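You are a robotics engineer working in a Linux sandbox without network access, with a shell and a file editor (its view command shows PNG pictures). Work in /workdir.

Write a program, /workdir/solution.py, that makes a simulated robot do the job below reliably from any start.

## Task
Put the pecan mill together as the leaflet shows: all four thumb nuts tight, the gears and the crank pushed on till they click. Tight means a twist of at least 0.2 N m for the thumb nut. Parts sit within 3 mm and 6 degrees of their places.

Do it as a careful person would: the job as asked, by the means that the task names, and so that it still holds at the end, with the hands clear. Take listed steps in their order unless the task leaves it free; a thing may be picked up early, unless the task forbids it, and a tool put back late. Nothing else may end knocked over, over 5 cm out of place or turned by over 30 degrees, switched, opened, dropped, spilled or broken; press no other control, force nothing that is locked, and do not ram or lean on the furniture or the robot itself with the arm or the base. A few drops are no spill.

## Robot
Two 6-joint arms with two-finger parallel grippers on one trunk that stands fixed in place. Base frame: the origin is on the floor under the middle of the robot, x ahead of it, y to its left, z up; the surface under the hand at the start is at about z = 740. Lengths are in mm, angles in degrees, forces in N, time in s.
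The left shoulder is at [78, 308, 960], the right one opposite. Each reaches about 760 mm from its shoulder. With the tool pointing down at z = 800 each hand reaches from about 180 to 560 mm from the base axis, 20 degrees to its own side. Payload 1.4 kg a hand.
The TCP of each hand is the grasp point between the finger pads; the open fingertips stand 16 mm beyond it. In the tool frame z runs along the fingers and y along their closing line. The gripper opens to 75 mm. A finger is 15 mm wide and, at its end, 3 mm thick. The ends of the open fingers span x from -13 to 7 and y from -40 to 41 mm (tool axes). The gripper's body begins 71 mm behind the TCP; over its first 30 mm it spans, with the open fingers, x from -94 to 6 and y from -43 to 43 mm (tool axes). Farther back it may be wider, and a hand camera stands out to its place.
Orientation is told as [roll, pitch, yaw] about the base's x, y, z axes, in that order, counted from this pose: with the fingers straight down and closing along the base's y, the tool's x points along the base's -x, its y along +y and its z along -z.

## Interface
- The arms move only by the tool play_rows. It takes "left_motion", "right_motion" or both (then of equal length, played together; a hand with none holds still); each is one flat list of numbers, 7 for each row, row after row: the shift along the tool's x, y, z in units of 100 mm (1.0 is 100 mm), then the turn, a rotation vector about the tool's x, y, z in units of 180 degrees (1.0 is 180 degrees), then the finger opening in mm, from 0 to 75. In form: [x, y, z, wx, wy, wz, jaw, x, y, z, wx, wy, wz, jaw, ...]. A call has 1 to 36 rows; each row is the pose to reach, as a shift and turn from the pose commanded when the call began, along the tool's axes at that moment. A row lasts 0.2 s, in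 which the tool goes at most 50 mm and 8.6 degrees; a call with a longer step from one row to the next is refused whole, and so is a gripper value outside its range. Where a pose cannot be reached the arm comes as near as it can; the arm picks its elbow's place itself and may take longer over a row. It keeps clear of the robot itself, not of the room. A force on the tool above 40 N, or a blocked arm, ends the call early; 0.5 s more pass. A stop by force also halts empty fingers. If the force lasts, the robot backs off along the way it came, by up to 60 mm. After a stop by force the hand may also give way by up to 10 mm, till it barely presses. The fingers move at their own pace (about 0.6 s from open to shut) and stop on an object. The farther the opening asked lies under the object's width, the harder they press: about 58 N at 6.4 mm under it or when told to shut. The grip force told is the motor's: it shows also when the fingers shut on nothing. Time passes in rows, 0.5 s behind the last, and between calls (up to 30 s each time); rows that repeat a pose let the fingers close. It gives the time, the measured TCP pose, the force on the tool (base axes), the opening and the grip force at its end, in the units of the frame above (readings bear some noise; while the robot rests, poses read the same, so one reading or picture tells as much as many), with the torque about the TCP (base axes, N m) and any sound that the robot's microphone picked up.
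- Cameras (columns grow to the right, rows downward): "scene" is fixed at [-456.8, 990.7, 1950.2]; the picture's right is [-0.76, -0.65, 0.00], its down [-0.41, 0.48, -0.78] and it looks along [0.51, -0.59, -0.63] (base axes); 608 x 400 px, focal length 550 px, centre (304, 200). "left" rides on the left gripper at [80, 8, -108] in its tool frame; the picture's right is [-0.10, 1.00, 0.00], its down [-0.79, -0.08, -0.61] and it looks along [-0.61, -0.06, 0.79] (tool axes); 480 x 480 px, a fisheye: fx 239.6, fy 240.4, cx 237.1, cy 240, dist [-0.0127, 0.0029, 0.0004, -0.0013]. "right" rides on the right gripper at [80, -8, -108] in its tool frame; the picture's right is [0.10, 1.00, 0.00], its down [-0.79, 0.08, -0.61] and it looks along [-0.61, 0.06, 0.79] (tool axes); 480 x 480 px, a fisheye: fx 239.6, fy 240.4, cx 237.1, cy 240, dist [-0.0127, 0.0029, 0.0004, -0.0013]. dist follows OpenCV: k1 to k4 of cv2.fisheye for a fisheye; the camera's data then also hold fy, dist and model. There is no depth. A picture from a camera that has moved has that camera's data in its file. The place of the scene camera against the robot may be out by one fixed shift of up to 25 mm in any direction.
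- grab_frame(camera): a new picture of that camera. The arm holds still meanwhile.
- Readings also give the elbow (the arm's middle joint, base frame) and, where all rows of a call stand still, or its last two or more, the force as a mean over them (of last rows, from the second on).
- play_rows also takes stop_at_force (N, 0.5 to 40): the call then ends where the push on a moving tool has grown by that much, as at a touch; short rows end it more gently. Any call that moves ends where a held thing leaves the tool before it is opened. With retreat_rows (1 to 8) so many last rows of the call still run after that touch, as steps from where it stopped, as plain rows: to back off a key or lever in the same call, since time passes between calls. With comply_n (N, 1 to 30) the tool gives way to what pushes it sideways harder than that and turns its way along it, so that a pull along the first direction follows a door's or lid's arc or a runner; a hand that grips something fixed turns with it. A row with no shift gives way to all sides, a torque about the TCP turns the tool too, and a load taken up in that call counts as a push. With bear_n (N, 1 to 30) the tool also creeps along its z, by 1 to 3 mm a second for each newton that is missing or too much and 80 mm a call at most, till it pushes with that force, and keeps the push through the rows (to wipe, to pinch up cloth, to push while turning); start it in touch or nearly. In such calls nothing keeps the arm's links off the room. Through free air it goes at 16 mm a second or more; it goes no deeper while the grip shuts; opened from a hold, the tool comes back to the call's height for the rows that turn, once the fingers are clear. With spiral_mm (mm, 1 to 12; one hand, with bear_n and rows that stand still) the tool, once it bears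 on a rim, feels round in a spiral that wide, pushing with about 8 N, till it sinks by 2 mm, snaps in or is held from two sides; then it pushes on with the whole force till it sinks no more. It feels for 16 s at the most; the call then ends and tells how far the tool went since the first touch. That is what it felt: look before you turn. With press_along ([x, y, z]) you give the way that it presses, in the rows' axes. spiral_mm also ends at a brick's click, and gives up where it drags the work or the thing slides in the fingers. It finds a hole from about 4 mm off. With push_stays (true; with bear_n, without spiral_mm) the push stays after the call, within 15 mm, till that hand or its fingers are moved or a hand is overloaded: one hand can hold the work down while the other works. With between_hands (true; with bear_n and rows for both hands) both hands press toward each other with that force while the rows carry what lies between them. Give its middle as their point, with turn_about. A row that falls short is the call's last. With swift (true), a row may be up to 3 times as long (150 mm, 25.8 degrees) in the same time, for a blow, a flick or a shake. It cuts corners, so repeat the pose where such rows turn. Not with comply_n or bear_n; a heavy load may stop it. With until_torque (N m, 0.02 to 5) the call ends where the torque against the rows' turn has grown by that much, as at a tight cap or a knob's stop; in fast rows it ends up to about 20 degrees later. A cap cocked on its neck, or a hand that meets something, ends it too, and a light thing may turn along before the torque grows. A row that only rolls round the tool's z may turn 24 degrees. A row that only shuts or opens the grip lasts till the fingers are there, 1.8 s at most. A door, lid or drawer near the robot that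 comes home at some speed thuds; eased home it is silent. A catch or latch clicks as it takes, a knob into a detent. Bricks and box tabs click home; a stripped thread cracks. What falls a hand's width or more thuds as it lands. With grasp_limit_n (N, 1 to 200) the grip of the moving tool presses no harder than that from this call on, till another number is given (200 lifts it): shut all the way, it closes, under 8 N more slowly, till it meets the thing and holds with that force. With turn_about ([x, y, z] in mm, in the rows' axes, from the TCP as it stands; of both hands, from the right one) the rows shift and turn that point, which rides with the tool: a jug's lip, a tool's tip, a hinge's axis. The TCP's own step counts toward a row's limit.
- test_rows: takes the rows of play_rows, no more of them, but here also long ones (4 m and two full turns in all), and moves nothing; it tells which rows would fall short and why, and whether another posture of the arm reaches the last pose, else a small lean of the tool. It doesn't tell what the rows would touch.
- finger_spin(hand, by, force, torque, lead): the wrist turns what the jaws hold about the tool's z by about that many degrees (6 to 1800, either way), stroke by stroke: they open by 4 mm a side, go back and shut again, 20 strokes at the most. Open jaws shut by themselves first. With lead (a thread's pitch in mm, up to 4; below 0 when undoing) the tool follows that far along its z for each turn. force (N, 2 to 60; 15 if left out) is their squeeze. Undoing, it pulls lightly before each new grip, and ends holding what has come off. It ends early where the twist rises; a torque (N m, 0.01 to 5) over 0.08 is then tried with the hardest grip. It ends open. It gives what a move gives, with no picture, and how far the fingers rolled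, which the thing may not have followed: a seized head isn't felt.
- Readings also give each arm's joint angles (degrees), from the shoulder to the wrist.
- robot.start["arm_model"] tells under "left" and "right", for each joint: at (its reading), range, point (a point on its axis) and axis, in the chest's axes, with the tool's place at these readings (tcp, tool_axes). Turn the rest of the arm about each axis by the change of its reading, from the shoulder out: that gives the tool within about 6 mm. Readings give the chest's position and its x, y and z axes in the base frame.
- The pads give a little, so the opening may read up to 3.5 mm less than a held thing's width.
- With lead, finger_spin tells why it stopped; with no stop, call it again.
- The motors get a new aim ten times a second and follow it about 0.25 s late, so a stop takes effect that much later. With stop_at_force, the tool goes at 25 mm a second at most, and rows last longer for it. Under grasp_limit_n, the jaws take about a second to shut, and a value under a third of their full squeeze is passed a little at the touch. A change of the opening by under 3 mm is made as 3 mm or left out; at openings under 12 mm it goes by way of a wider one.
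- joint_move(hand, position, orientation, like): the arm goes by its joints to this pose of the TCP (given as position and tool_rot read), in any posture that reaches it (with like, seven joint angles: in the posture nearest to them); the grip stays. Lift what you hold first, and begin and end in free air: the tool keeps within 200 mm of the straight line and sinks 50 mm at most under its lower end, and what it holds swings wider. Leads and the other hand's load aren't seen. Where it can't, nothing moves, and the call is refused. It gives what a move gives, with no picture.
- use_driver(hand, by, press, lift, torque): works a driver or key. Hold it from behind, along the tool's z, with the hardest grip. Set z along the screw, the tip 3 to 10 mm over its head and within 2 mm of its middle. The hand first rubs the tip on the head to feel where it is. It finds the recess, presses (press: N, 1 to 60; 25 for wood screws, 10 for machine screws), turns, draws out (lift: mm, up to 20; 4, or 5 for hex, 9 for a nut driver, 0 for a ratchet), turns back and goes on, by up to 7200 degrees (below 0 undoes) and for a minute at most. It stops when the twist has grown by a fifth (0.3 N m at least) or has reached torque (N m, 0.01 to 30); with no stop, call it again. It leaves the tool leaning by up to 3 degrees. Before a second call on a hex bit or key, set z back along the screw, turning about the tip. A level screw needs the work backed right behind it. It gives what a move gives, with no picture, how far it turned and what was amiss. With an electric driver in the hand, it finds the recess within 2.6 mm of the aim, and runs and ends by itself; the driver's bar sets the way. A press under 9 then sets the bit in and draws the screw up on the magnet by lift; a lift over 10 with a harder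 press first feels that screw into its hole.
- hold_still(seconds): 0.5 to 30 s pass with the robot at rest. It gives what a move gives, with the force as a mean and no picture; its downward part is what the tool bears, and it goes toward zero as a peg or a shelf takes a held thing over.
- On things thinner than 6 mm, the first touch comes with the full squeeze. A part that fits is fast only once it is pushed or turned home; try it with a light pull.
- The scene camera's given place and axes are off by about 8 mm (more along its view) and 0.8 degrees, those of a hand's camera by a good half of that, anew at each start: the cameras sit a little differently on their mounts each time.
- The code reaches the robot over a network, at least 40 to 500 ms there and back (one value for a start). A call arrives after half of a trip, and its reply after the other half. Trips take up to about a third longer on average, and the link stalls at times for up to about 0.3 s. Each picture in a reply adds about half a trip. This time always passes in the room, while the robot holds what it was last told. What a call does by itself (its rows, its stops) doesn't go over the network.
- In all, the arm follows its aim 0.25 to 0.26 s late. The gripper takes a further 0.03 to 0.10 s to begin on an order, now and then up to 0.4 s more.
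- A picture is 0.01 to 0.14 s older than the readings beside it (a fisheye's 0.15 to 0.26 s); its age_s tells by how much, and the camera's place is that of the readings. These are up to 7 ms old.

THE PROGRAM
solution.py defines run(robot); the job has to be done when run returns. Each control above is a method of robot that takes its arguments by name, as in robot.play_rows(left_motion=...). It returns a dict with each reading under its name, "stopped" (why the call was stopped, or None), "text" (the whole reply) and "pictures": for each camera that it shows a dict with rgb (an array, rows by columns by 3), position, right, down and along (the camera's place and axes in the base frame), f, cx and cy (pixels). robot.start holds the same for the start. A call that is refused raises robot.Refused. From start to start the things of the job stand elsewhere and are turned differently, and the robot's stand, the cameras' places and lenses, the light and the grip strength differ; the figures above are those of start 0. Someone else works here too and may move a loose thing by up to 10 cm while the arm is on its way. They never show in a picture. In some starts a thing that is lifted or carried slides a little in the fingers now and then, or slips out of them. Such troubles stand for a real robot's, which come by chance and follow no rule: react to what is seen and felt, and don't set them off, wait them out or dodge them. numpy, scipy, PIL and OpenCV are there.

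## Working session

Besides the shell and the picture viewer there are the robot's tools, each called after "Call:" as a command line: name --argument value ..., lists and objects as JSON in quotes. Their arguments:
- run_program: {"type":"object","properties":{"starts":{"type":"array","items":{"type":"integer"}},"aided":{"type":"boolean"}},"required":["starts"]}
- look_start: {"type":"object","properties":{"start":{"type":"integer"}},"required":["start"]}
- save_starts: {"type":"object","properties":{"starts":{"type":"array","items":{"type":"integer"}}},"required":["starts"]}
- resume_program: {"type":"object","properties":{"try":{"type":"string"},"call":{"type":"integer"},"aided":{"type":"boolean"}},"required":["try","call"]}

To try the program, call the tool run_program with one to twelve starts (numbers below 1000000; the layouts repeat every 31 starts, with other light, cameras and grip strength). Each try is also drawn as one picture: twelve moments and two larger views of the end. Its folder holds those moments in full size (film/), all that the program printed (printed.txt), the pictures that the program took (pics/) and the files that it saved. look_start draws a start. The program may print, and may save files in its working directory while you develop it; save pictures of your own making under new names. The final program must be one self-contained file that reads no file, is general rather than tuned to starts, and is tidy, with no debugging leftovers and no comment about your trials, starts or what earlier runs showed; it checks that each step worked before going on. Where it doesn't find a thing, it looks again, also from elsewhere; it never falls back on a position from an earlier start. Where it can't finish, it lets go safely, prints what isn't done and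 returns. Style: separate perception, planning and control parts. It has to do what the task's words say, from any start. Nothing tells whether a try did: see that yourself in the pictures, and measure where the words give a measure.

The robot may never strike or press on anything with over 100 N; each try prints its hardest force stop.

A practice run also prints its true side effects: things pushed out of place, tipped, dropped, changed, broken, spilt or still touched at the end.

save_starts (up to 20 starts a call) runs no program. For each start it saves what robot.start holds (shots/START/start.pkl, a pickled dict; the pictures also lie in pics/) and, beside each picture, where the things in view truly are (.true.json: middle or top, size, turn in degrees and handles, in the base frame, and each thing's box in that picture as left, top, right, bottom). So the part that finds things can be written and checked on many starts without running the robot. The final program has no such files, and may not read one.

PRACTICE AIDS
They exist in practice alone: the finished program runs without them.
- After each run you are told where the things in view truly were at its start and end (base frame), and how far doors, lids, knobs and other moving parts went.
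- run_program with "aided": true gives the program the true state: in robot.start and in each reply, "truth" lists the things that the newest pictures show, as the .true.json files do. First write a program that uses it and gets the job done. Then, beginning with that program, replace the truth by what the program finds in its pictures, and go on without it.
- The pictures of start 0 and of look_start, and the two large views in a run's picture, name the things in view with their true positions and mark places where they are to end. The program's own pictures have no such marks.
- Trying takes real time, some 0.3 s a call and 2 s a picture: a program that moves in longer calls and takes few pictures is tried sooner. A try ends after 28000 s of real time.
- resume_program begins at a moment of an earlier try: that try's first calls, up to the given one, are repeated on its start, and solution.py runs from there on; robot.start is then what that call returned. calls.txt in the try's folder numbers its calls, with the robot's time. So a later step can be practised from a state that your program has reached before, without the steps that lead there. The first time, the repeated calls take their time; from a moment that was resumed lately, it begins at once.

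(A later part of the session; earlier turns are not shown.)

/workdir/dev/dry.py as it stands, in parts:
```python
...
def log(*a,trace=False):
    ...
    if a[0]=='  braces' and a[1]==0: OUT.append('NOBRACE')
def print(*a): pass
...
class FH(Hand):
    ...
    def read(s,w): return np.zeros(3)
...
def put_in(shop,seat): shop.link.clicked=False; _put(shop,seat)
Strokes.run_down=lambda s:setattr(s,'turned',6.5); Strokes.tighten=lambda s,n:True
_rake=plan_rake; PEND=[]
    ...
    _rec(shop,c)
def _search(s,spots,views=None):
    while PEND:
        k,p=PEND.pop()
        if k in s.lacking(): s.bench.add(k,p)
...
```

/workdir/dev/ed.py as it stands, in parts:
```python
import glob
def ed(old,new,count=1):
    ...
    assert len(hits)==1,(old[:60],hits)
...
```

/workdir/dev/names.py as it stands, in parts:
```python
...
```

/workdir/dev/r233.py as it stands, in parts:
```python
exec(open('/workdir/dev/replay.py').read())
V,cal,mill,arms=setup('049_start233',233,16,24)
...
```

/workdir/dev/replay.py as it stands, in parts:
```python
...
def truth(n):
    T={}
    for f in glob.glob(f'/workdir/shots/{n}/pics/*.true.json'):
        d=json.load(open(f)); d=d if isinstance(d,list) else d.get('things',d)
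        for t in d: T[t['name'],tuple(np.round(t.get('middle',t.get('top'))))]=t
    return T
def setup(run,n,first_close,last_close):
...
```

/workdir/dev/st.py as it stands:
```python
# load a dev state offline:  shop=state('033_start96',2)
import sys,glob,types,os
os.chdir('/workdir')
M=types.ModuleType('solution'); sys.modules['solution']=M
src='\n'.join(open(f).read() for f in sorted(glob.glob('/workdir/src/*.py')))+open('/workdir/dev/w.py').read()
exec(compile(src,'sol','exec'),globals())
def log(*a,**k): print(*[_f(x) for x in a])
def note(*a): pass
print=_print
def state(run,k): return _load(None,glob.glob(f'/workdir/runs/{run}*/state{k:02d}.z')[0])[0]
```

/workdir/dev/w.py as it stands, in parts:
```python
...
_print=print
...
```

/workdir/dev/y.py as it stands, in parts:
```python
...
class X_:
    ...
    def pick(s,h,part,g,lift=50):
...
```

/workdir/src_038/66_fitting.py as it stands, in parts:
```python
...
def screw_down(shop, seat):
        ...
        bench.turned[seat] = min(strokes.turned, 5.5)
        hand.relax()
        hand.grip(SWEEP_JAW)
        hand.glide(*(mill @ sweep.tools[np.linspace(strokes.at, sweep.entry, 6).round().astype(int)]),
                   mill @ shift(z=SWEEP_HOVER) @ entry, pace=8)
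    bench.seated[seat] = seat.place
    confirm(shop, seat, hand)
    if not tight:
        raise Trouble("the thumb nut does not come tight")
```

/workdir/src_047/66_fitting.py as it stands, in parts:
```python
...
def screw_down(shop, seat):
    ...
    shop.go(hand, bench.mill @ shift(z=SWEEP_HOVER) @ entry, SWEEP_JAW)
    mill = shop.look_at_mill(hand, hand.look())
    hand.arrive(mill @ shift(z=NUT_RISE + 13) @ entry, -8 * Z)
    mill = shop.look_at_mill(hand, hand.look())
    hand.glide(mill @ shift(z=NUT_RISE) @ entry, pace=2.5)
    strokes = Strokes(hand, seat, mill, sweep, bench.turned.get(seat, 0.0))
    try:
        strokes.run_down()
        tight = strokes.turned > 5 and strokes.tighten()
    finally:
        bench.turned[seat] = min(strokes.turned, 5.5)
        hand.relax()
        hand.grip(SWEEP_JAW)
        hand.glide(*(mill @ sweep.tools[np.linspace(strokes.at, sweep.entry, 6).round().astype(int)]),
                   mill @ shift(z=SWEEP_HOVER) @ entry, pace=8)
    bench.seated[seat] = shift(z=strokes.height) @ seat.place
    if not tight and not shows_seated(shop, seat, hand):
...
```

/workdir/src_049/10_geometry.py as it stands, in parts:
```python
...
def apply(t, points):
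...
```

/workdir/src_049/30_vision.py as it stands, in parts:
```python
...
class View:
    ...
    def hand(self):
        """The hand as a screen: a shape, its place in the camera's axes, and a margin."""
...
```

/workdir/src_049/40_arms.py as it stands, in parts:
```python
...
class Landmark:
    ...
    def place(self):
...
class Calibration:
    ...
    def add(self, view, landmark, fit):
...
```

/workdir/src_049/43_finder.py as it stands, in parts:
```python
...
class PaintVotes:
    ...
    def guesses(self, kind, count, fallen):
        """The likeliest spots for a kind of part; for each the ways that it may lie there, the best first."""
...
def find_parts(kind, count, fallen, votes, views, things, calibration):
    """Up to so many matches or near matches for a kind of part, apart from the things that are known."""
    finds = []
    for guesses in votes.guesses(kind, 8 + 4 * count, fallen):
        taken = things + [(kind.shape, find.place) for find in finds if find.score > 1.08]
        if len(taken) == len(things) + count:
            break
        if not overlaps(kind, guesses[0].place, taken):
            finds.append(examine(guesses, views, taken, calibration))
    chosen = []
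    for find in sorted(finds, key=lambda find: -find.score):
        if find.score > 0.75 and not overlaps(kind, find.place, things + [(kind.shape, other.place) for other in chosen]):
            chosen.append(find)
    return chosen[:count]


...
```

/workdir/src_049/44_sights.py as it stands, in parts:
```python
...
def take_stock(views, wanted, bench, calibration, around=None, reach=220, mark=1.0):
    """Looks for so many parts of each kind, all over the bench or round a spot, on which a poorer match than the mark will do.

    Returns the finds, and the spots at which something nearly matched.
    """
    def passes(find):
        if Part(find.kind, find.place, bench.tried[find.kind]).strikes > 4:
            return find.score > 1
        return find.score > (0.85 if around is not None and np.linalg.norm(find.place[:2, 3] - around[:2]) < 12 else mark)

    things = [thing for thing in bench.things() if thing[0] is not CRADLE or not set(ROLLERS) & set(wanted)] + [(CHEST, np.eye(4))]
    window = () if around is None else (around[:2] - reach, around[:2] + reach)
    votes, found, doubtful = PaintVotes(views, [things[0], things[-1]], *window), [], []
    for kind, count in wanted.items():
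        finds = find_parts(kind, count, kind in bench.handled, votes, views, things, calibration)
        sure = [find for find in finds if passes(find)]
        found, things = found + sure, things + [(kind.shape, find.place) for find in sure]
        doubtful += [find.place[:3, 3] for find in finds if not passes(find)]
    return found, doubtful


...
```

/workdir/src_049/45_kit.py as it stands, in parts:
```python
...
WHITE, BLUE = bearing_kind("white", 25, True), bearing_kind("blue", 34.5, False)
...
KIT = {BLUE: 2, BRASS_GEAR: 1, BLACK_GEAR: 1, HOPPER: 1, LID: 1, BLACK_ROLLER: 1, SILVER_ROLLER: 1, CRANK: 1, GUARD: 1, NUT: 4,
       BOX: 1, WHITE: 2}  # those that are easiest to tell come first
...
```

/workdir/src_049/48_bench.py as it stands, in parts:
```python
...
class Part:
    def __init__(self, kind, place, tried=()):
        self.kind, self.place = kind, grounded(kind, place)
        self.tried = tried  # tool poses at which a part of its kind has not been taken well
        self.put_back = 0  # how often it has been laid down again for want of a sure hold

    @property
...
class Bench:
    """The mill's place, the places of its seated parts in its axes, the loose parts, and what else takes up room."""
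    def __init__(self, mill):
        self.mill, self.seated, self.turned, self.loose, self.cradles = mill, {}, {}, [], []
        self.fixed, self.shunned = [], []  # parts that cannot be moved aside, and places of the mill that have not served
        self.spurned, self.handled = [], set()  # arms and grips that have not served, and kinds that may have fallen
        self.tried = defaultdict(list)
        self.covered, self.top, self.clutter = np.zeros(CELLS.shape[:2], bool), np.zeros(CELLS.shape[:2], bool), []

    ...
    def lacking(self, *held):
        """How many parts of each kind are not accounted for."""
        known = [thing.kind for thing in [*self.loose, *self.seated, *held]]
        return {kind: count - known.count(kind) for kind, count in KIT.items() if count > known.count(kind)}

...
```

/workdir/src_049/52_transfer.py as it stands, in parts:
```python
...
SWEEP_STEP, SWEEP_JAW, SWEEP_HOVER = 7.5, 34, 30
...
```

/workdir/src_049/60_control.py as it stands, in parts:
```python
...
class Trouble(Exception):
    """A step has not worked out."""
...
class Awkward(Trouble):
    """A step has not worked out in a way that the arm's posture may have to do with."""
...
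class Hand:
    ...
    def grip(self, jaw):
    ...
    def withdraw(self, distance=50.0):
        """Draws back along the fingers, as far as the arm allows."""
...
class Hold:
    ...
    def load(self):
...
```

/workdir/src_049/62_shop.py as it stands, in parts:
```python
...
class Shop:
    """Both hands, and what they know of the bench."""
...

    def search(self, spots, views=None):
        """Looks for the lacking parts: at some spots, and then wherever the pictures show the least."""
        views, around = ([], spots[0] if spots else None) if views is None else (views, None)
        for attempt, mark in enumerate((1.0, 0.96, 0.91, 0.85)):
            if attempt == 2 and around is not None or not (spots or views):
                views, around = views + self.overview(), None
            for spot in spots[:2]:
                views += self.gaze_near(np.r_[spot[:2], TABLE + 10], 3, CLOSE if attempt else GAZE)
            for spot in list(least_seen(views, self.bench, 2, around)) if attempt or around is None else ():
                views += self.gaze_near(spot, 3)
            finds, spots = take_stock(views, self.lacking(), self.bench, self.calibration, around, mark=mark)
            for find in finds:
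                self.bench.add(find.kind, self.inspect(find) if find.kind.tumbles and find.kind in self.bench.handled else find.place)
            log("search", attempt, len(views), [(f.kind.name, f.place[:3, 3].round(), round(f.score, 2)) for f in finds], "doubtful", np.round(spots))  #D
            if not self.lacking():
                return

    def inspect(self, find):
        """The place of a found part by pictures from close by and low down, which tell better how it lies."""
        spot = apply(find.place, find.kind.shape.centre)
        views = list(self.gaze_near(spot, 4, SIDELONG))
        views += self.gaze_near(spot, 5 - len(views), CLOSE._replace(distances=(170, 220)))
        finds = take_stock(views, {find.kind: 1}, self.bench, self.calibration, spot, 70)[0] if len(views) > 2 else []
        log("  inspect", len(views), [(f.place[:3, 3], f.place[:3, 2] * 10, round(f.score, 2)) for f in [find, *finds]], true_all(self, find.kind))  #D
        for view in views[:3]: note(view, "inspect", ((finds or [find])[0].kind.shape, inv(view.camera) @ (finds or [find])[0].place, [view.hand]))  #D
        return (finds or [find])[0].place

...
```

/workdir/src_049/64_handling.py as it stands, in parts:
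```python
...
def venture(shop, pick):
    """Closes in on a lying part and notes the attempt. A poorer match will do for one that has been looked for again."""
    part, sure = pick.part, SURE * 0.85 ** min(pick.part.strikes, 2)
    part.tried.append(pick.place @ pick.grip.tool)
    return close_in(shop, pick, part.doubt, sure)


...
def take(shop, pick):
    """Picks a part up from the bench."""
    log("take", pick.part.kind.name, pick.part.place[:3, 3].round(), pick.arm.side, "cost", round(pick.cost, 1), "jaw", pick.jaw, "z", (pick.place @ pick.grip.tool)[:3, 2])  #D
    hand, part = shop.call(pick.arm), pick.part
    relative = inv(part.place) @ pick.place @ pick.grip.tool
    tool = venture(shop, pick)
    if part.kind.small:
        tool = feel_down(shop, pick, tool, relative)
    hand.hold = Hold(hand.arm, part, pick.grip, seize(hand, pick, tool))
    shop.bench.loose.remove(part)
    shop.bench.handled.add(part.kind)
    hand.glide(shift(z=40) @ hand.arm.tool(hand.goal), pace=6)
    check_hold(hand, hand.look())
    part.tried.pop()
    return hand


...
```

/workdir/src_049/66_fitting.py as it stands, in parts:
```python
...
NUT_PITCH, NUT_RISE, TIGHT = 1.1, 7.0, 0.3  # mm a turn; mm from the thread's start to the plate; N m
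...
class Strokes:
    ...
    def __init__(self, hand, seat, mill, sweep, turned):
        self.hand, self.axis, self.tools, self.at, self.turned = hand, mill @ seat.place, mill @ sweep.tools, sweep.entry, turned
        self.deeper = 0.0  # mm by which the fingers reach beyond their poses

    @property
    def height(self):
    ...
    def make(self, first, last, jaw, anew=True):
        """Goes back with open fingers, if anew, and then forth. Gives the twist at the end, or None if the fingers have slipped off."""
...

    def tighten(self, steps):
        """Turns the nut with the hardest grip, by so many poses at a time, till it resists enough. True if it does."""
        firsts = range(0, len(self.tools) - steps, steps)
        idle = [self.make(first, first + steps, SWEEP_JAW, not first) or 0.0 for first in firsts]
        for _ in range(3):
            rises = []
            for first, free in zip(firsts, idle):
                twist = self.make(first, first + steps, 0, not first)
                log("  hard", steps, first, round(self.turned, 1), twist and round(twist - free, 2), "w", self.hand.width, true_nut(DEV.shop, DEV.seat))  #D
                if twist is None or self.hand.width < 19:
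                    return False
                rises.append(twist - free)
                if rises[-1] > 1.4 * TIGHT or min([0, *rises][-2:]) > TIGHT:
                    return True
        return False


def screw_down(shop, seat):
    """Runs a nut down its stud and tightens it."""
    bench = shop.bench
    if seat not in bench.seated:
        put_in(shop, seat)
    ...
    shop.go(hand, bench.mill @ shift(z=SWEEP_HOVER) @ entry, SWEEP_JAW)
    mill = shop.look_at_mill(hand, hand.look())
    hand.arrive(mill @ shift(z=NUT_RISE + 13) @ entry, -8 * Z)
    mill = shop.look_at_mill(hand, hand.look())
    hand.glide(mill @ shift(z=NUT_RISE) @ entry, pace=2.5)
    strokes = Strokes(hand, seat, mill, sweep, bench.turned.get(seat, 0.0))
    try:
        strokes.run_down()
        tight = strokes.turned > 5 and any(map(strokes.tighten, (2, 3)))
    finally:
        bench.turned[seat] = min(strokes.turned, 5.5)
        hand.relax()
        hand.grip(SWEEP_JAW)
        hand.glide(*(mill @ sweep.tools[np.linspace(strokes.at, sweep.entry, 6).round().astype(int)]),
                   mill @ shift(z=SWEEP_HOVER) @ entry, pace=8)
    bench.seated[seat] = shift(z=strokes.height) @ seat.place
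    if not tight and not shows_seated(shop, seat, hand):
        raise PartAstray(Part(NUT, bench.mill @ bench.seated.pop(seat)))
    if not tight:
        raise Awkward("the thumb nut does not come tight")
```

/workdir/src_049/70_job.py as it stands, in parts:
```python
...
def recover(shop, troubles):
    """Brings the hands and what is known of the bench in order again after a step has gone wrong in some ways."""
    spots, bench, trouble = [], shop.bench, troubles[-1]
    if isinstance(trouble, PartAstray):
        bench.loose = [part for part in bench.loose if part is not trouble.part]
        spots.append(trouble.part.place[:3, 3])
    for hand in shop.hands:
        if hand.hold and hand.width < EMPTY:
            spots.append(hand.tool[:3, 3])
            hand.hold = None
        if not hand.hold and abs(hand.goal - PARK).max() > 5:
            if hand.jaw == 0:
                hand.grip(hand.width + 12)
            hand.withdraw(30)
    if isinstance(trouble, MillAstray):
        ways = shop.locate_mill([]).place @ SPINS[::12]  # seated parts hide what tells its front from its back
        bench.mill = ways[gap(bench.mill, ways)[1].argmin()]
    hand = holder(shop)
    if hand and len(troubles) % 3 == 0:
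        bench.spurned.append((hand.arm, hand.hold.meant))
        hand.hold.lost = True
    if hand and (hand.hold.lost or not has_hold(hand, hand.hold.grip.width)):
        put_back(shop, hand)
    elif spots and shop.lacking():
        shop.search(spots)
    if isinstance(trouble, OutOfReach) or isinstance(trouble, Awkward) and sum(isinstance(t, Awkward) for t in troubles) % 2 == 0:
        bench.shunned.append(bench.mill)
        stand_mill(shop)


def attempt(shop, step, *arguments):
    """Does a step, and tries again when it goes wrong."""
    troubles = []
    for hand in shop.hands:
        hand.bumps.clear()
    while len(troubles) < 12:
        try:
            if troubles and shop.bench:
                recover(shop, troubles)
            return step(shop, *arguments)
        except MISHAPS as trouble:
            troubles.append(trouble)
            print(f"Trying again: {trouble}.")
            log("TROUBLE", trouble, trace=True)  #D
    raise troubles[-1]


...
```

```bash
cd /workdir; sed -n 5,72p src/40_arms.py; sed -n 345,368p src/52_transfer.py; grep -h " hard \|screw\| stroke 5.[6-9]\| stroke 6" runs/047_start202/log.txt | cut -c1-150 | head -60
```

```text
LIMITS = np.array([[-148, 173], [-46, 118], [2, 175], [-88, 88], [2, 178], [-118, 118]], float)
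UPPER_ARM, FOREARM, FOREARM_BEND, WRIST, MOTOR = 264.0, 252.24, np.radians(13.76), 74.0, 72.0
TOOL_OUT, TOOL_ASIDE = 166.0, 44.0
STIFFNESS = np.array([80.0, 80.0, 80.0, 10.0, 10.0, 10.0])  # N m a radian


def arm_base(side):
    return np.array([60.0, 300.0 * side, 960.0])


def chain(side, joints):
    """For joint angles: the places of shoulder, elbow, wrist bend, wrist centre and wrist motor, and the tool's pose."""
    swing_, shoulder, elbow, bend, wave, roll = np.moveaxis(np.radians(joints), -1, 0)[..., None]
    out = np.cos(swing_) * X - side * np.sin(swing_) * Y

    def lean(angle):
        return out * np.sin(angle) + Z * np.cos(angle)

    pitch = shoulder + elbow + bend
    links = np.cumsum([arm_base(side) + 20 * out, UPPER_ARM * lean(shoulder), FOREARM * lean(shoulder + elbow - FOREARM_BEND),
                       WRIST * lean(pitch), MOTOR * lean(pitch - np.pi / 2)], axis=0)
    z = lean(pitch) * np.sin(wave) - side * np.cross(Z, out) * np.cos(wave)
    x = lean(pitch + np.pi / 2)
    x = x * np.cos(roll) - side * np.cross(z, x) * np.sin(roll)
    tool = np.zeros(x.shape[:-1] + (4, 4))
    tool[..., :3, :] = np.stack([x, np.cross(z, x), z, links[3] + TOOL_OUT * z + TOOL_ASIDE * x], axis=-1)
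    tool[..., 3, 3] = 1
    return np.moveaxis(links, 0, -2), tool


def solve(side, tool):
    """Joint angles for tool poses, never with the elbow quite stretched; not a number where the arm is too short by much."""
    x, z = tool[..., :3, 0], tool[..., :3, 2]
    wrist = tool[..., :3, 3] - TOOL_OUT * z - TOOL_ASIDE * x - arm_base(side)
    out = unit(wrist * (1, 1, 0))
    pitch = np.arctan2(np.sum(z * out, -1), z[..., 2]) % (2 * np.pi)
    wave = np.arccos(np.clip(-side * np.sum(z * np.cross(Z, out), -1), -1, 1))
    u, v = np.sum(wrist * out, -1) - 20 - WRIST * np.sin(pitch), wrist[..., 2] - WRIST * np.cos(pitch)
    cosine = (u * u + v * v - UPPER_ARM ** 2 - FOREARM ** 2) / (2 * UPPER_ARM * FOREARM)
    fold = np.arccos(np.where(abs(cosine) <= 1.04, np.clip(cosine, -1, 0.988), np.nan))
    shoulder = np.arctan2(u, v) - np.arctan2(FOREARM * np.sin(fold), UPPER_ARM + FOREARM * np.cos(fold))
    elbow = fold + FOREARM_BEND
    x0 = out * np.cos(pitch)[..., None] - Z * np.sin(pitch)[..., None]
    roll = np.arctan2(np.sum(np.cross(x0, x) * z, -1), np.sum(x0 * x, -1))
    swing_ = np.arctan2(-side * out[..., 1], out[..., 0])
    return np.degrees(np.stack([swing_, shoulder, elbow, pitch - shoulder - elbow, wave, -side * roll], axis=-1))


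def leeway(joints):
    """Degrees left to the nearest joint limit; two mm of reach that the elbow has to spare count as one."""
    room = np.minimum(joints - LIMITS[:, 0], LIMITS[:, 1] - joints)
    room[..., 2] = np.minimum(room[..., 2], 63 - 65 * np.cos(np.radians(joints[..., 2]) - FOREARM_BEND))
    return np.nan_to_num(room.min(axis=-1), nan=-99.0)


def jacobian(side, joints):
    """For each joint the shift (m) and the turn (rad) of the tool, in base axes, for a radian of that joint."""
    tools = chain(side, joints[..., None, :] + np.vstack([np.zeros(6), 0.01 * np.eye(6)]))[1]
    steps = (tools[..., 1:, :3, :] - tools[..., :1, :3, :]) / np.radians(0.01)
    turns = steps[..., :3] @ tools[..., :1, :3, :3].swapaxes(-1, -2)
    return np.concatenate([steps[..., 3] / 1000, turns[..., (2, 0, 1), (1, 2, 0)]], axis=-1)


def strained(side, joints, force, torque=(0, 0, 0)):
    """The aims at which the soft joints, where they are, exert a force and a torque."""
    return joints + np.degrees(jacobian(side, joints) @ np.r_[force, torque] / STIFFNESS)


Sweep = namedtuple("Sweep", "rating arm tools entry")  # the hand comes down from above one of the poses
SWEEP_STEP, SWEEP_JAW, SWEEP_HOVER = 7.5, 34, 30


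def plan_sweep(arms, seat, mill, obstacles):
    """The hand and its poses, in the mill's axes, for the best clockwise stroke on a nut that has come down."""
    best = Sweep(-np.inf, None, None, 0)
    turns = np.array([spin(Z, -angle) for angle in np.arange(0, 450, SWEEP_STEP)])
    for grip in [g for g in pinches((0, 0, 11), Y, 26, ((0, 0, 8.5),)) if g.tool[2, 2] < -0.7]:
        tools = seat.place @ turns @ grip.tool
        for arm in arms:
            strains, entries = [strain(arm, shifted(mill @ tools, np.outer(heights, Z)), SWEEP_JAW, obstacles, least)
                                for heights, least in (((0, 8), 2.0), ((18, SWEEP_HOVER), 0.0))]
            smooth, run = abs(np.diff(arm.joints(mill @ tools), axis=0, prepend=0)).max(axis=1) < 4 * SWEEP_STEP, 0
            for k in range(len(tools)):
                run = (run * smooth[k] + 1) * np.isfinite(strains[k])
                length = min(run, 12)
                first = k + 1 - (run + length) // 2
                chosen = slice(first, first + length)
                if length > 3 and entries[chosen].min() < np.inf:
                    rating = np.log(length - 2) - 0.9 * np.arccos(-grip.tool[2, 2]) - 0.1 * strains[chosen].mean()
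                    if rating > best.rating:
                        best = Sweep(rating, arm, tools[chosen], entries[chosen].argmin())
    return best
 1332 screw left 4 tilt 20
 1656   stroke 5.6 0.04 w 24.5
 1659   stroke 5.6 -0.01 w 26.2
 1663   stroke 5.7 0.01 w 24.7
 1666   stroke 5.8 0.01 w 26.2
 1670   stroke 5.8 0.05 w 24.5
 1673   stroke 5.9 0.03 w 26.2
 1677   stroke 5.9 0.06 w 24.5
 1681   stroke 6.0 0.12 w 26.2
 1687   hard 0 6.0 0.28 w 24.1 [TRUE [[-74.1 44.5 163.0] 64 0 [895.0 912.0]]]
 1691   hard 0 6.1 0.33 w 23.9 [TRUE [[-74.1 44.5 163.0] 61 0 [895.0 912.0]]]
 1695   hard 0 6.1 0.31 w 23.9 [TRUE [[-74.1 44.5 163.0] 61 0 [895.0 912.0]]]
 1699   hard 0 6.2 0.25 w 23.9 [TRUE [[-74.1 44.5 163.0] 61 0 [895.0 912.0]]]
 1706 TROUBLE the thumb nut does not come tight @screw_down
 1709 screw left 4 tilt 20
 1727   stroke 5.6 0.16 w 24.7
 1733   hard 0 5.6 0.32 w 23.9 [TRUE [[-74.1 44.5 163.0] 60 0 [895.0 912.0]]]
 1737   hard 0 5.6 0.35 w 23.9 [TRUE [[-74.1 44.5 163.0] 60 0 [895.0 912.0]]]
 1741   hard 0 5.7 0.23 w 23.9 [TRUE [[-74.1 44.5 163.0] 59 0 [895.0 912.0]]]
 1745   hard 0 5.7 0.29 w 23.9 [TRUE [[-74.1 44.5 163.0] 59 0 [895.0 912.0]]]
 1752 TROUBLE the thumb nut does not come tight @screw_down
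 2122 screw left 4 tilt 20
 2144   stroke 5.6 0.21 w 24.5
 2150   hard 0 5.6 0.28 w 23.9 [TRUE [[-74.1 44.5 163.0] 59 0 [895.0 912.0]]]
 2154   hard 0 5.6 0.23 w 23.9 [TRUE [[-74.1 44.5 163.0] 58 0 [895.0 912.0]]]
 2158   hard 0 5.7 0.19 w 23.9 [TRUE [[-74.1 44.5 163.0] 58 0 [895.0 912.0]]]
 2162   hard 0 5.7 0.18 w 23.9 [TRUE [[-74.1 44.5 163.0] 58 0 [895.0 912.0]]]
 2169 TROUBLE the thumb nut does not come tight @screw_down
 2172 screw left 4 tilt 20
 2192   stroke 5.6 0.11 w 24.5
 2196   stroke 5.6 0.21 w 24.5
 2202   hard 0 5.7 0.24 w 23.9 [TRUE [[-74.3 45.4 163.0] 58 0 [895.0 912.0]]]
 2206   hard 0 5.7 0.23 w 23.9 [TRUE [[-74.3 45.4 163.0] 57 0 [895.0 912.0]]]
 2210   hard 0 5.8 0.14 w 23.9 [TRUE [[-74.3 45.4 163.0] 57 0 [895.0 912.0]]]
 2214   hard 0 5.8 0.18 w 23.9 [TRUE [[-74.3 45.4 163.0] 57 0 [895.0 912.0]]]
 2221 TROUBLE the thumb nut does not come tight @screw_down
 3054 screw left 4 tilt 20
 3080   stroke 5.6 0.16 w 24.5
 3086   hard 0 5.6 0.2 w 23.9 [TRUE [[-201.7 234.9 8.0] 168 0 [740.0 757.0]]]
 3090   hard 0 5.6 0.21 w 23.9 [TRUE [[-201.7 234.9 8.0] 168 0 [740.0 757.0]]]
 3094   hard 0 5.7 0.2 w 23.9 [TRUE [[-201.7 234.9 8.0] 168 0 [740.0 757.0]]]
 3098   hard 0 5.7 0.21 w 23.9 [TRUE [[-201.7 234.9 8.0] 168 0 [740.0 757.0]]]
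 3104 TROUBLE the thumb nut does not come tight @screw_down
 3108 screw left 4 tilt 20
 3125   stroke 5.6 0.14 w 24.3
 3132   hard 0 5.6 0.32 w 23.8 [TRUE [[-201.7 234.9 8.0] 168 0 [740.0 757.0]]]
 3136   hard 0 5.6 0.23 w 23.9 [TRUE [[-201.7 234.9 8.0] 168 0 [740.0 757.0]]]
 3139   hard 0 5.7 0.17 w 24.1 [TRUE [[-200.7 235.2 8.0] 168 0 [740.0 757.0]]]
 3143   hard 0 5.7 0.09 w 24.1 [TRUE [[-200.7 235.2 8.0] 168 0 [740.0 757.0]]]
 3150 TROUBLE the thumb nut does not come tight @screw_down
 3540 screw left 4 tilt 20
 3565   stroke 5.6 0.08 w 24.3
 3569   stroke 5.6 0.1 w 24.5
 3573   stroke 5.7 0.11 w 24.5
 3577   stroke 5.8 0.13 w 24.5
 3583   hard 0 5.8 0.12 w 24.1 [TRUE [[-223.8 120.3 8.0] 123 0 [740.0 757.0]]]
 3587   hard 0 5.8 0.04 w 24.3 [TRUE [[-223.8 120.3 8.0] 123 0 [740.0 757.0]]]
 3591   hard 0 5.9 0.16 w 24.1 [TRUE [[-223.8 120.3 8.0] 123 0 [740.0 757.0]]]
 3595   hard 0 5.9 0.53 w 25.6 [TRUE [[-223.8 120.3 8.0] 123 0 [740.0 757.0]]]
 3675 screw left 12 tilt 30
```

```bash
cd /workdir; cat > /tmp/e1.py <<'EOF'
exec(open('/workdir/dev/ed.py').read())
ed("votes.guesses(kind, 8 + 4 * count, fallen)","votes.guesses(kind, 20 + 4 * count, fallen)")
ed("""        self.put_back = 0  # how often it has been laid down again for want of a sure hold
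""","""        self.tries = 0  # how often a hand has gone for it since it was found or last taken
        self.put_back = 0  # how often it has been laid down again for want of a sure hold
""")
ed("""        self.tried = defaultdict(list)
""","""        self.tried, self.suspect = defaultdict(list), None  # the suspect is a loose part that may be something else
""")
ed("for thing in [*self.loose, *self.seated, *held]]","for thing in [*self.loose, *self.seated, *held] if thing is not self.suspect]")
ed('''    def search(self, spots, views=None):
        """Looks for the lacking parts: at some spots, and then wherever the pictures show the least."""''',
'''    def search(self, spots, views=None, marks=(1.0, 0.96, 0.91, 0.85)):
        """Looks for the lacking parts: at some spots, and then wherever the pictures show the least. Each round has its mark."""''')
ed("enumerate((1.0, 0.96, 0.91, 0.85))","enumerate(marks)")
ed('''    def inspect(self, find):''','''    def look_again(self, part):
        """Looks anew for a part that has been tried for in vain. It may have fallen over, or be something that only looks like it."""
        self.bench.handled.add(part.kind)
        if part.strikes > 3:
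            self.bench.suspect = part
            self.search([], marks=(1.03, 1.03))
        self.bench.loose.remove(part)
        if self.lacking():
            self.search([part.place[:3, 3]])

    def inspect(self, find):''')
ed("""    part.tried.append(pick.place @ pick.grip.tool)
""","""    part.tried.append(pick.place @ pick.grip.tool)
    part.tries += 1
""")
ed("""    shop.bench.loose.remove(part)
    shop.bench.handled.add(part.kind)
""","""    part.tries = 0
    shop.bench.loose.remove(part)
    shop.bench.handled.add(part.kind)
""")
ed("""        shop.search(spots)
    if isinstance(trouble, OutOfReach)""","""        shop.search(spots)
    for part in [part for part in bench.loose if part.tries > 1]:
        shop.look_again(part)
    if isinstance(trouble, OutOfReach)""")
ed("while len(troubles) < 12:","while len(troubles) < 16:")
ed('''    def tighten(self, steps):
        """Turns the nut with the hardest grip, by so many poses at a time, till it resists enough. True if it does."""
        firsts = range(0, len(self.tools) - steps, steps)
        idle = [self.make(first, first + steps, SWEEP_JAW, not first) or 0.0 for first in firsts]
''','''    def wring(self, start, steps):
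        """Turns the nut with the hardest grip, from a pose on and by so many at a time. True if it plainly resists enough."""
        firsts = range(start, len(self.tools) - steps, steps)
        idle = [self.make(first, first + steps, SWEEP_JAW, first == start) or 0.0 for first in firsts]
''')
ed("twist = self.make(first, first + steps, 0, not first)","twist = self.make(first, first + steps, 0, first == start)")
ed("""                rises.append(twist - free)
                if rises[-1] > 1.4 * TIGHT or min([0, *rises][-2:]) > TIGHT:
                    return True
        return False
""",'''                rises.append(twist - free)
                self.borne += rises[-1] > TIGHT
                if rises[-1] > 1.4 * TIGHT or min([0, *rises][-2:]) > TIGHT:
                    return True
        return False

    def tighten(self):
        """True if the nut comes tight. The twist that the fingers pass on depends on how they meet its ribs, so the strokes vary."""
        return any(self.wring(start, steps) for start, steps in ((0, 2), (0, 3), (1, 2))) or self.borne > 1
''')
ed("""        self.deeper = 0.0  # mm by which the fingers reach beyond their poses
""","""        self.deeper = 0.0  # mm by which the fingers reach beyond their poses
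        self.borne = 0  # how often the nut has borne the twist that counts as tight
""")
ed("tight = strokes.turned > 5 and any(map(strokes.tighten, (2, 3)))","tight = strokes.turned > 5 and strokes.tighten()")
ed('raise Awkward("the thumb nut does not come tight")','raise Trouble("the thumb nut does not come tight")')
EOF
python3 /tmp/e1.py; diff -r src_049 src | grep -c '^>'; sed -i 's/Strokes.tighten=lambda s,n:True/Strokes.tighten=lambda s:True/; s/def _search(s,spots,views=None):/def _search(s,spots,views=None,marks=None):/' dev/dry.py
python3 - <<'EOF'
import glob,re,numpy as np
# hard strokes while the nut truly was not yet down / still free
free=[];
for f in sorted(glob.glob('/workdir/runs/04[3-7]_*/log.txt')):
    for l in open(f):
        m=re.search(r'hard (\d+) ([\d.]+) (-?[\d.]+) w ([\d.]+) \[TRUE \[\[(\S+) (\S+) (\S+)\]',l)
        if m and 163.5<float(m.group(7))<175: free.append(float(m.group(3)))
print(len(free),np.round(np.percentile(free,[0,5,50,95,100]),2), sorted(free)[-8:])
EOF
```

```text
35
34 [-0.03 -0.02  0.03  0.41  0.57] [0.29, 0.32, 0.33, 0.33, 0.35, 0.39, 0.45, 0.57]
```

Call:
save_starts --starts '[203,204,205,206,207,208,209,210,211,212,213,214,215,216,217,218,220,221,225,228]'

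```text
shots/203: start.pkl, pics/000_scene.true.json, pics/000_right.true.json, pics/000_left.true.json
shots/204: start.pkl, pics/000_scene.true.json, pics/000_right.true.json, pics/000_left.true.json
shots/205: start.pkl, pics/000_scene.true.json, pics/000_right.true.json, pics/000_left.true.json
shots/206: start.pkl, pics/000_scene.true.json, pics/000_right.true.json, pics/000_left.true.json
shots/207: start.pkl, pics/000_scene.true.json, pics/000_right.true.json, pics/000_left.true.json
shots/208: start.pkl, pics/000_scene.true.json, pics/000_right.true.json, pics/000_left.true.json
shots/209: start.pkl, pics/000_scene.true.json, pics/000_right.true.json, pics/000_left.true.json
shots/210: start.pkl, pics/000_scene.true.json, pics/000_right.true.json, pics/000_left.true.json
shots/211: start.pkl, pics/000_scene.true.json, pics/000_right.true.json, pics/000_left.true.json
shots/212: start.pkl, pics/000_scene.true.json, pics/000_right.true.json, pics/000_left.true.json
shots/213: start.pkl, pics/000_scene.true.json, pics/000_right.true.json, pics/000_left.true.json
shots/214: start.pkl, pics/000_scene.true.json, pics/000_right.true.json, pics/000_left.true.json
shots/215: start.pkl, pics/000_scene.true.json, pics/000_right.true.json, pics/000_left.true.json
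shots/216: start.pkl, pics/000_scene.true.json, pics/000_right.true.json, pics/000_left.true.json
shots/217: start.pkl, pics/000_scene.true.json, pics/000_right.true.json, pics/000_left.true.json
shots/218: start.pkl, pics/000_scene.true.json, pics/000_right.true.json, pics/000_left.true.json
shots/220: start.pkl, pics/000_scene.true.json, pics/000_right.true.json, pics/000_left.true.json
shots/221: start.pkl, pics/000_scene.true.json, pics/000_right.true.json, pics/000_left.true.json
shots/225: start.pkl, pics/000_scene.true.json, pics/000_right.true.json, pics/000_left.true.json
shots/228: start.pkl, pics/000_scene.true.json, pics/000_right.true.json, pics/000_left.true.json
```

```bash
cd /workdir; cat > dev/rs.py <<'EOF'
exec(open('/workdir/dev/replay.py').read())
import time as T
def one(n):
    t=T.process_time(); V,cal,mill,arms=setup(f'04[89]_start{n}',n,16,24)
    if mill is None: return _print(n,'no mill')
    tr={}
    for f in glob.glob(f'/workdir/shots/{n}/pics/*.true.json'):
        d=json.load(open(f))
        for x in (d if isinstance(d,list) else d['things']): tr[x['name'],tuple(x['centre'])]=1
    ex=collections.defaultdict(list); _ex=examine
    def ex2(guesses,*a):
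        f=_ex(guesses,*a); ex[f.kind].append(f); return f
    globals()['examine']=ex2
    finds,doubt=take_stock(V[:24],KIT,Bench(mill.place),cal)
    globals()['examine']=_ex
    def real(f):
        c=apply(f.place,f.kind.shape.centre); w=f.kind.name.split()
        return min([np.linalg.norm(c[:2]-np.array(p[:2])) for nm,p in tr if w[-1] in nm]+[999])<40
    out=[]
    for k,fs in ex.items():
        ph=[round(f.score,2) for f in fs if not real(f) and f.score>0.8]
        late=[(i,round(f.score,2)) for i,f in enumerate(fs) if real(f) and (i>=7 or f.score<1.03)]
        if ph or late: out.append(f'{k.name}: n{len(fs)} phantoms {ph} real {late}'.replace('np.float64',''))
    _print(n,'found',len(finds),'WRONG',[f.kind.name for f in finds if not real(f)],f't{T.process_time()-t:.0f}',' | '.join(out),flush=True)
import collections, multiprocessing as mp
with mp.Pool(2) as p: p.map(one,[int(a) for a in sys.argv[1:]],1)
EOF
(OMP_NUM_THREADS=1 python3 dev/rs.py 233 219 203 204 205 206 207 208 209 210 211 212 213 214 215 216 217 218 220 221 225 228 > data/rs.txt 2>&1 &)
python3 - <<'EOF'
import glob,re,numpy as np
for f in sorted(glob.glob('/workdir/runs/04[3-7]_*/log.txt')):
    L=open(f).read().split('\n')
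    for i,l in enumerate(L):
        m=re.search(r'hard (\d+) ([\d.]+) (-?[\d.]+) w ([\d.]+) \[TRUE \[\[(\S+) (\S+) (\S+)\]',l)
        if m and 163.5<float(m.group(7))<175 and float(m.group(3))>.15: print(f[14:26],'\n'.join(x[:90] for x in L[i-2:i+3]),'\n')
EOF
```

```text
044_start157  5220   stroke 6.0 0.1 w 25.5
 5226   stroke 6.2 0.24 w 25.1
 5241   hard 0 6.3 0.32 w 25.6 [TRUE [[-73.9 45.7 164.0] 103 0 [895.0 913.0]]]
 5242   hard 2 6.3 0.03 w 24.5 [TRUE [[-73.9 45.7 164.0] 101 0 [895.0 913.0]]]
 5244   hard 4 6.4 0.28 w 23.9 [TRUE [[-73.9 45.7 164.0] 92 0 [895.0 913.0]]] 

044_start157  5241   hard 0 6.3 0.32 w 25.6 [TRUE [[-73.9 45.7 164.0] 103 0 [895.0 913.0]]]
 5242   hard 2 6.3 0.03 w 24.5 [TRUE [[-73.9 45.7 164.0] 101 0 [895.0 913.0]]]
 5244   hard 4 6.4 0.28 w 23.9 [TRUE [[-73.9 45.7 164.0] 92 0 [895.0 913.0]]]
 5245   hard 6 6.4 0.33 w 23.9 [TRUE [[-73.9 45.7 164.0] 77 0 [895.0 913.0]]]
 5247   hard 8 6.5 0.45 w 23.9 [TRUE [[-73.9 45.7 164.0] 62 0 [895.0 913.0]]] 

044_start157  5242   hard 2 6.3 0.03 w 24.5 [TRUE [[-73.9 45.7 164.0] 101 0 [895.0 913.0]]]
 5244   hard 4 6.4 0.28 w 23.9 [TRUE [[-73.9 45.7 164.0] 92 0 [895.0 913.0]]]
 5245   hard 6 6.4 0.33 w 23.9 [TRUE [[-73.9 45.7 164.0] 77 0 [895.0 913.0]]]
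 5247   hard 8 6.5 0.45 w 23.9 [TRUE [[-73.9 45.7 164.0] 62 0 [895.0 913.0]]]
 5254 STEP 13 putting the thumb nut in calls 2052 cpu 278 

044_start157  5244   hard 4 6.4 0.28 w 23.9 [TRUE [[-73.9 45.7 164.0] 92 0 [895.0 913.0]]]
 5245   hard 6 6.4 0.33 w 23.9 [TRUE [[-73.9 45.7 164.0] 77 0 [895.0 913.0]]]
 5247   hard 8 6.5 0.45 w 23.9 [TRUE [[-73.9 45.7 164.0] 62 0 [895.0 913.0]]]
 5254 STEP 13 putting the thumb nut in calls 2052 cpu 278
 5254 take thumb nut [232.0 -22.0 740.0] 1 cost 2.4 jaw 40 z [0.0 -0.3 -0.9] 

044_start157  5508   stroke 5.3 0.05 w 24.9
 5515   stroke 5.5 0.12 w 25.3
 5529   hard 0 5.5 0.27 w 25.6 [TRUE [[73.8 44.2 164.0] 115 0 [895.0 913.0]]]
 5531   hard 2 5.6 0.29 w 25.6 [TRUE [[73.8 44.2 164.0] 100 0 [895.0 913.0]]]
 5532   hard 4 5.6 0.39 w 25.6 [TRUE [[73.8 44.2 164.0] 86 0 [895.0 913.0]]] 

044_start157  5515   stroke 5.5 0.12 w 25.3
 5529   hard 0 5.5 0.27 w 25.6 [TRUE [[73.8 44.2 164.0] 115 0 [895.0 913.0]]]
 5531   hard 2 5.6 0.29 w 25.6 [TRUE [[73.8 44.2 164.0] 100 0 [895.0 913.0]]]
 5532   hard 4 5.6 0.39 w 25.6 [TRUE [[73.8 44.2 164.0] 86 0 [895.0 913.0]]]
 5534   hard 6 5.7 0.35 w 25.8 [TRUE [[73.8 44.2 164.0] 81 0 [895.0 913.0]]] 

044_start157  5529   hard 0 5.5 0.27 w 25.6 [TRUE [[73.8 44.2 164.0] 115 0 [895.0 913.0]]]
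 5531   hard 2 5.6 0.29 w 25.6 [TRUE [[73.8 44.2 164.0] 100 0 [895.0 913.0]]]
 5532   hard 4 5.6 0.39 w 25.6 [TRUE [[73.8 44.2 164.0] 86 0 [895.0 913.0]]]
 5534   hard 6 5.7 0.35 w 25.8 [TRUE [[73.8 44.2 164.0] 81 0 [895.0 913.0]]]
 5541 STEP 15 putting the thumb nut in calls 2139 cpu 283 

044_start157  5531   hard 2 5.6 0.29 w 25.6 [TRUE [[73.8 44.2 164.0] 100 0 [895.0 913.0]]]
 5532   hard 4 5.6 0.39 w 25.6 [TRUE [[73.8 44.2 164.0] 86 0 [895.0 913.0]]]
 5534   hard 6 5.7 0.35 w 25.8 [TRUE [[73.8 44.2 164.0] 81 0 [895.0 913.0]]]
 5541 STEP 15 putting the thumb nut in calls 2139 cpu 283
 5541 take thumb nut [212.0 -176.0 740.0] 1 cost 2.5 jaw 40 z [-0.4 -0.6 -0.6] 

044_start157  5949   anchor left [-0.1 0.1 -0.2 -0.0 0.1 0.1] [0.0 0.1 -0.2 -0.0 0.1 0.1]
 5949   stroke 5.2 None w 22.2
 5963   hard 0 5.2 0.16 w 24.3 [TRUE [[-73.8 -42.8 166.0] 120 0 [898.0 915.0]]]
 5965   hard 2 5.3 0.33 w 24.3 [TRUE [[-73.8 -42.8 166.0] 107 0 [898.0 915.0]]]
 5966   hard 4 5.3 0.18 w 24.3 [TRUE [[-73.8 -42.8 166.0] 91 0 [898.0 915.0]]] 

044_start157  5949   stroke 5.2 None w 22.2
 5963   hard 0 5.2 0.16 w 24.3 [TRUE [[-73.8 -42.8 166.0] 120 0 [898.0 915.0]]]
 5965   hard 2 5.3 0.33 w 24.3 [TRUE [[-73.8 -42.8 166.0] 107 0 [898.0 915.0]]]
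 5966   hard 4 5.3 0.18 w 24.3 [TRUE [[-73.8 -42.8 166.0] 91 0 [898.0 915.0]]]
 5968   hard 6 5.4 0.19 w 24.3 [TRUE [[-73.8 -42.8 166.0] 76 0 [898.0 915.0]]] 

044_start157  5963   hard 0 5.2 0.16 w 24.3 [TRUE [[-73.8 -42.8 166.0] 120 0 [898.0 915.0]]]
 5965   hard 2 5.3 0.33 w 24.3 [TRUE [[-73.8 -42.8 166.0] 107 0 [898.0 915.0]]]
 5966   hard 4 5.3 0.18 w 24.3 [TRUE [[-73.8 -42.8 166.0] 91 0 [898.0 915.0]]]
 5968   hard 6 5.4 0.19 w 24.3 [TRUE [[-73.8 -42.8 166.0] 76 0 [898.0 915.0]]]
 5969   hard 8 5.4 0.57 w 24.3 [TRUE [[-74.6 -42.3 167.0] 63 1 [898.0 915.0]]] 

044_start157  5965   hard 2 5.3 0.33 w 24.3 [TRUE [[-73.8 -42.8 166.0] 107 0 [898.0 915.0]]]
 5966   hard 4 5.3 0.18 w 24.3 [TRUE [[-73.8 -42.8 166.0] 91 0 [898.0 915.0]]]
 5968   hard 6 5.4 0.19 w 24.3 [TRUE [[-73.8 -42.8 166.0] 76 0 [898.0 915.0]]]
 5969   hard 8 5.4 0.57 w 24.3 [TRUE [[-74.6 -42.3 167.0] 63 1 [898.0 915.0]]]
 5976 STEP 17 putting the thumb nut in calls 2287 cpu 292 

044_start157  5966   hard 4 5.3 0.18 w 24.3 [TRUE [[-73.8 -42.8 166.0] 91 0 [898.0 915.0]]]
 5968   hard 6 5.4 0.19 w 24.3 [TRUE [[-73.8 -42.8 166.0] 76 0 [898.0 915.0]]]
 5969   hard 8 5.4 0.57 w 24.3 [TRUE [[-74.6 -42.3 167.0] 63 1 [898.0 915.0]]]
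 5976 STEP 17 putting the thumb nut in calls 2287 cpu 292
 5976 take thumb nut [204.0 -259.0 740.0] 1 cost 3.3 jaw 40 z [-0.6 -0.5 -0.6] 
```

```bash
cd /workdir; for i in $(seq 56); do pgrep -f dev/rs.py >/dev/null || break; sleep 10; done; cat data/rs.txt
```

```text
219 found 17 WRONG ['thumb nut', 'thumb nut'] t19 finger guard: n2 phantoms [(0.86)] real [] | thumb nut: n4 phantoms [(1.21), (1.19)] real []
233 found 17 WRONG ['thumb nut', 'thumb nut'] t23 thumb nut: n4 phantoms [(1.13), (1.11)] real [] | white bearing: n17 phantoms [(0.87), (0.84), (0.86)] real [(15, (1.24)), (16, (1.31))]
203 found 17 WRONG ['thumb nut', 'thumb nut'] t18 thumb nut: n4 phantoms [(1.17), (1.14)] real []
204 found 17 WRONG ['thumb nut', 'thumb nut'] t18 thumb nut: n4 phantoms [(1.22), (1.13)] real []
205 found 17 WRONG ['thumb nut', 'thumb nut'] t19 thumb nut: n4 phantoms [(1.21), (1.18)] real []
206 found 17 WRONG ['thumb nut', 'thumb nut'] t19 thumb nut: n4 phantoms [(1.13), (1.13)] real []
207 found 17 WRONG ['thumb nut', 'thumb nut'] t18 thumb nut: n4 phantoms [(1.13), (1.15)] real []
208 found 17 WRONG ['thumb nut', 'thumb nut'] t19 thumb nut: n25 phantoms [(1.19), (1.1)] real []
209 found 17 WRONG ['thumb nut', 'thumb nut'] t22 thumb nut: n28 phantoms [(1.15), (1.19), (0.8)] real []
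210 found 17 WRONG ['blue bearing', 'thumb nut'] t19 blue bearing: n2 phantoms [(1.44)] real [] | thumb nut: n4 phantoms [(1.18)] real []
211 found 16 WRONG ['thumb nut', 'thumb nut'] t22 crank: n15 phantoms [(0.99)] real [(0, (0.85))] | thumb nut: n4 phantoms [(1.16), (1.12)] real []
212 found 17 WRONG ['thumb nut', 'thumb nut'] t27 thumb nut: n4 phantoms [(1.14), (1.21)] real [] | catch box: n15 phantoms [] real [(4, (1.02))] | white bearing: n19 phantoms [(0.93)] real [(18, (1.3))]
213 found 17 WRONG ['thumb nut', 'thumb nut'] t19 thumb nut: n4 phantoms [(1.2), (1.21)] real [] | catch box: n2 phantoms [(0.83)] real []
214 found 17 WRONG ['thumb nut', 'thumb nut'] t18 thumb nut: n4 phantoms [(1.21), (1.15)] real []
215 found 17 WRONG ['thumb nut', 'thumb nut'] t20 thumb nut: n4 phantoms [(1.23), (1.19)] real []
216 found 17 WRONG ['thumb nut', 'thumb nut'] t18 thumb nut: n4 phantoms [(1.21), (1.1)] real []
218 found 17 WRONG ['thumb nut', 'thumb nut'] t17 thumb nut: n4 phantoms [(1.2), (1.2)] real []
217 found 17 WRONG ['thumb nut', 'thumb nut'] t24 thumb nut: n30 phantoms [(1.16), (1.15)] real [] | catch box: n13 phantoms [(0.86), (0.95)] real [(12, (1.2))]
221 found 17 WRONG ['thumb nut', 'thumb nut'] t18 thumb nut: n4 phantoms [(1.2), (1.2)] real [] | white bearing: n5 phantoms [(0.82)] real []
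220 found 16 WRONG ['thumb nut', 'thumb nut'] t28 hopper lid: n23 phantoms [] real [(0, (0.95))] | crank: n20 phantoms [(0.85), (1.01)] real [(4, 0.0)] | thumb nut: n4 phantoms [(1.2), (1.13)] real []
225 found 17 WRONG ['thumb nut', 'thumb nut'] t25 thumb nut: n27 phantoms [(1.18), (1.13)] real [] | white bearing: n21 phantoms [(0.83), (0.9), (0.89), (0.91), (0.9)] real [(7, (1.11)), (10, (1.01))]
228 found 17 WRONG ['thumb nut', 'thumb nut'] t19 thumb nut: n4 phantoms [(1.2), (1.21)] real []
```

```bash
cd /workdir; cat > /tmp/e2.py <<'EOF'
exec(open('/workdir/dev/ed.py').read())
ed('''    """Up to so many matches or near matches for a kind of part, apart from the things that are known."""''',
'''    """The best matches or near matches for so many parts of a kind, and the runner-up; apart from the things that are known."""''')
ed("    return chosen[:count]\n","    return chosen[:count + 1]\n")
ed("sure = [find for find in finds if passes(find)]","sure = [find for find in finds if passes(find)][:count]")
ed("""        doubtful += [find.place[:3, 3] for find in finds if not passes(find)]
    return found, doubtful""","""        doubtful += [find for find in finds if len(sure) < count and not passes(find)]
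    return found, [find.place[:3, 3] for find in sorted(doubtful, key=lambda find: -find.score)]""")
ed("for spot in spots[:2]:","for spot in spots[:3]:")
EOF
python3 /tmp/e2.py; python3 dev/names.py; awk 'length>146' src/*.py | grep -v '#D$'; grep -n "find_parts\|take_stock" src/*.py dev/w.py
cat > dev/dry2.py <<'EOF'
# dry run in which the fingers miss a white bearing five times
exec(open('/workdir/dev/dry.py').read().split("if __name__")[0])
N=[0]; _s2=seize
def seize(hand,pick,tool):
    if pick.part.kind is WHITE and N[0]<5:
        N[0]+=1; hand.grip(pick.jaw); hand.withdraw(55); raise Trouble('the fingers have missed')
    return _s2(hand,pick,tool)
_la=Shop.look_again
def la(s,part):
    OUT.append(f'LOOK strikes {part.strikes} tries {part.tries}')
    def srch(spots,views=None,marks=None):
        OUT.append(f'  search {len(spots)} {marks} {[k.name for k in s.lacking()]}')
        if spots: s.bench.add(part.kind,part.place)
    s.search=srch; _la(s,part); del s.search
Shop.look_again=la
one(int(sys.argv[1])); _print('\n'.join(OUT[:40]))
EOF
(OMP_NUM_THREADS=1 python3 dev/dry2.py 180 > data/d2.txt 2>&1 &); OMP_NUM_THREADS=1 J=1 python3 dev/dry.py 170 195; OMP_NUM_THREADS=1 python3 dev/r233.py | tail -8; cat data/d2.txt
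```

```text
undefined set()
unused {None, '_'}
src/43_finder.py:180:def find_parts(kind, count, fallen, votes, views, things, calibration):
src/44_sights.py:3:def take_stock(views, wanted, bench, calibration, around=None, reach=220, mark=1.0):
src/44_sights.py:17:        finds = find_parts(kind, count, kind in bench.handled, votes, views, things, calibration)
src/62_shop.py:131:        finds, doubtful = take_stock(views, KIT, Bench(mill.place), self.calibration)
src/62_shop.py:155:            finds, spots = take_stock(views, self.lacking(), self.bench, self.calibration, around, mark=mark)
src/62_shop.py:177:        finds = take_stock(views, {find.kind: 1}, self.bench, self.calibration, spot, 70)[0] if len(views) > 2 else []
thumb nut [410. -52. 740.] 1.16
thumb nut [ 400. -425.  740.] 1.13
thumb nut [ 384. -259.  740.] 1.11
thumb nut [ 547. -356.  740.] 1.09
catch box [352.  91. 740.] 1.25
white bearing [484. 268. 738.] 1.31
white bearing [377. 220. 738.] 1.24
[]
Traceback (most recent call last):
  File "/workdir/dev/dry2.py", line 16, in <module>
    one(int(sys.argv[1])); _print('\n'.join(OUT[:40]))
    ~~~^^^^^^^^^^^^^^^^^^
  File "<string>", line 68, in one
  File "sol", line 1441, in lacking
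AttributeError: 'Bench' object has no attribute 'suspect'multiprocessing.pool.RemoteTraceback: 
"""
Traceback (most recent call last):
  File "/workdir/dev/dry.py", line 68, in one
    for k,c in b.lacking().items():
               ~~~~~~~~~^^
  File "sol", line 1441, in lacking
AttributeError: 'Bench' object has no attribute 'suspect'
"""

The above exception was the direct cause of the following exception:

Traceback (most recent call last):
  File "/workdir/dev/dry.py", line 82, in <module>
    with mp.Pool(int(os.environ.get('J',2))) as p: p.map(one,[int(a) for a in sys.argv[1:]] or range(62,93),1)
                                                   ~~~~~^^^^^^^^^^^^^^^^^^^^^^^^^^^^^^^^^^^^^^^^^^^^^^^^^^^^^^
AttributeError: 'Bench' object has no attribute 'suspect'
```

```bash
cd /workdir; echo "Bench.suspect=None; Part.tries=0" >> dev/st.py; (OMP_NUM_THREADS=1 python3 dev/dry2.py 180 > data/d2.txt 2>&1 &); OMP_NUM_THREADS=1 J=1 python3 dev/dry.py 170 195; cat data/d2.txt
```

```text
170  [421. 125.] 2 take 21 meet 3 drag 2 rake 1 t46 []
195  [430. 154.] -18 take 24 meet 4 drag 1 rake 0 t42 []
180  [467.  25.] -57 take 24 meet 4 drag 1 rake 0 t41 ['the fingers have missed', 'the fingers have missed', 'the fingers have missed', 'the fingers have missed', 'the fingers have missed']
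shove [465 25] -60 4 []
drag -1
shove [467 25] -57 2 []
take catch box [419 206 740] 1 cost
insert catch box
take white bearing [448 443 740] 1 cost
TROUBLE the fingers have missed
take white bearing [278 33 740] 1 cost
TROUBLE the fingers have missed
take white bearing [448 443 740] 1 cost
TROUBLE the fingers have missed
LOOK strikes 2 tries 2
  search 1 None ['white bearing']
take white bearing [278 33 740] 1 cost
TROUBLE the fingers have missed
LOOK strikes 2 tries 2
  search 1 None ['white bearing']
take white bearing [448 443 740] 1 cost
TROUBLE the fingers have missed
take white bearing [448 443 740] 1 cost
lay white bearing [436 216 740]
take white bearing [436 216 740] 1 cost
insert white bearing
take white bearing [278 33 740] 1 cost
insert white bearing
take black roller [591 299 767] 1 cost
hand over black roller
hand over black roller
insert black roller
take silver roller [588 232 769] 1 cost
hand over silver roller
hand over silver roller
insert silver roller
take blue bearing [386 487 740] 1 cost
insert blue bearing
take blue bearing [293 302 740] 1 cost
insert blue bearing
take hopper [641 84 740] 1 cost
insert hopper
take thumb nut [431 -172 740] 1 cost
```

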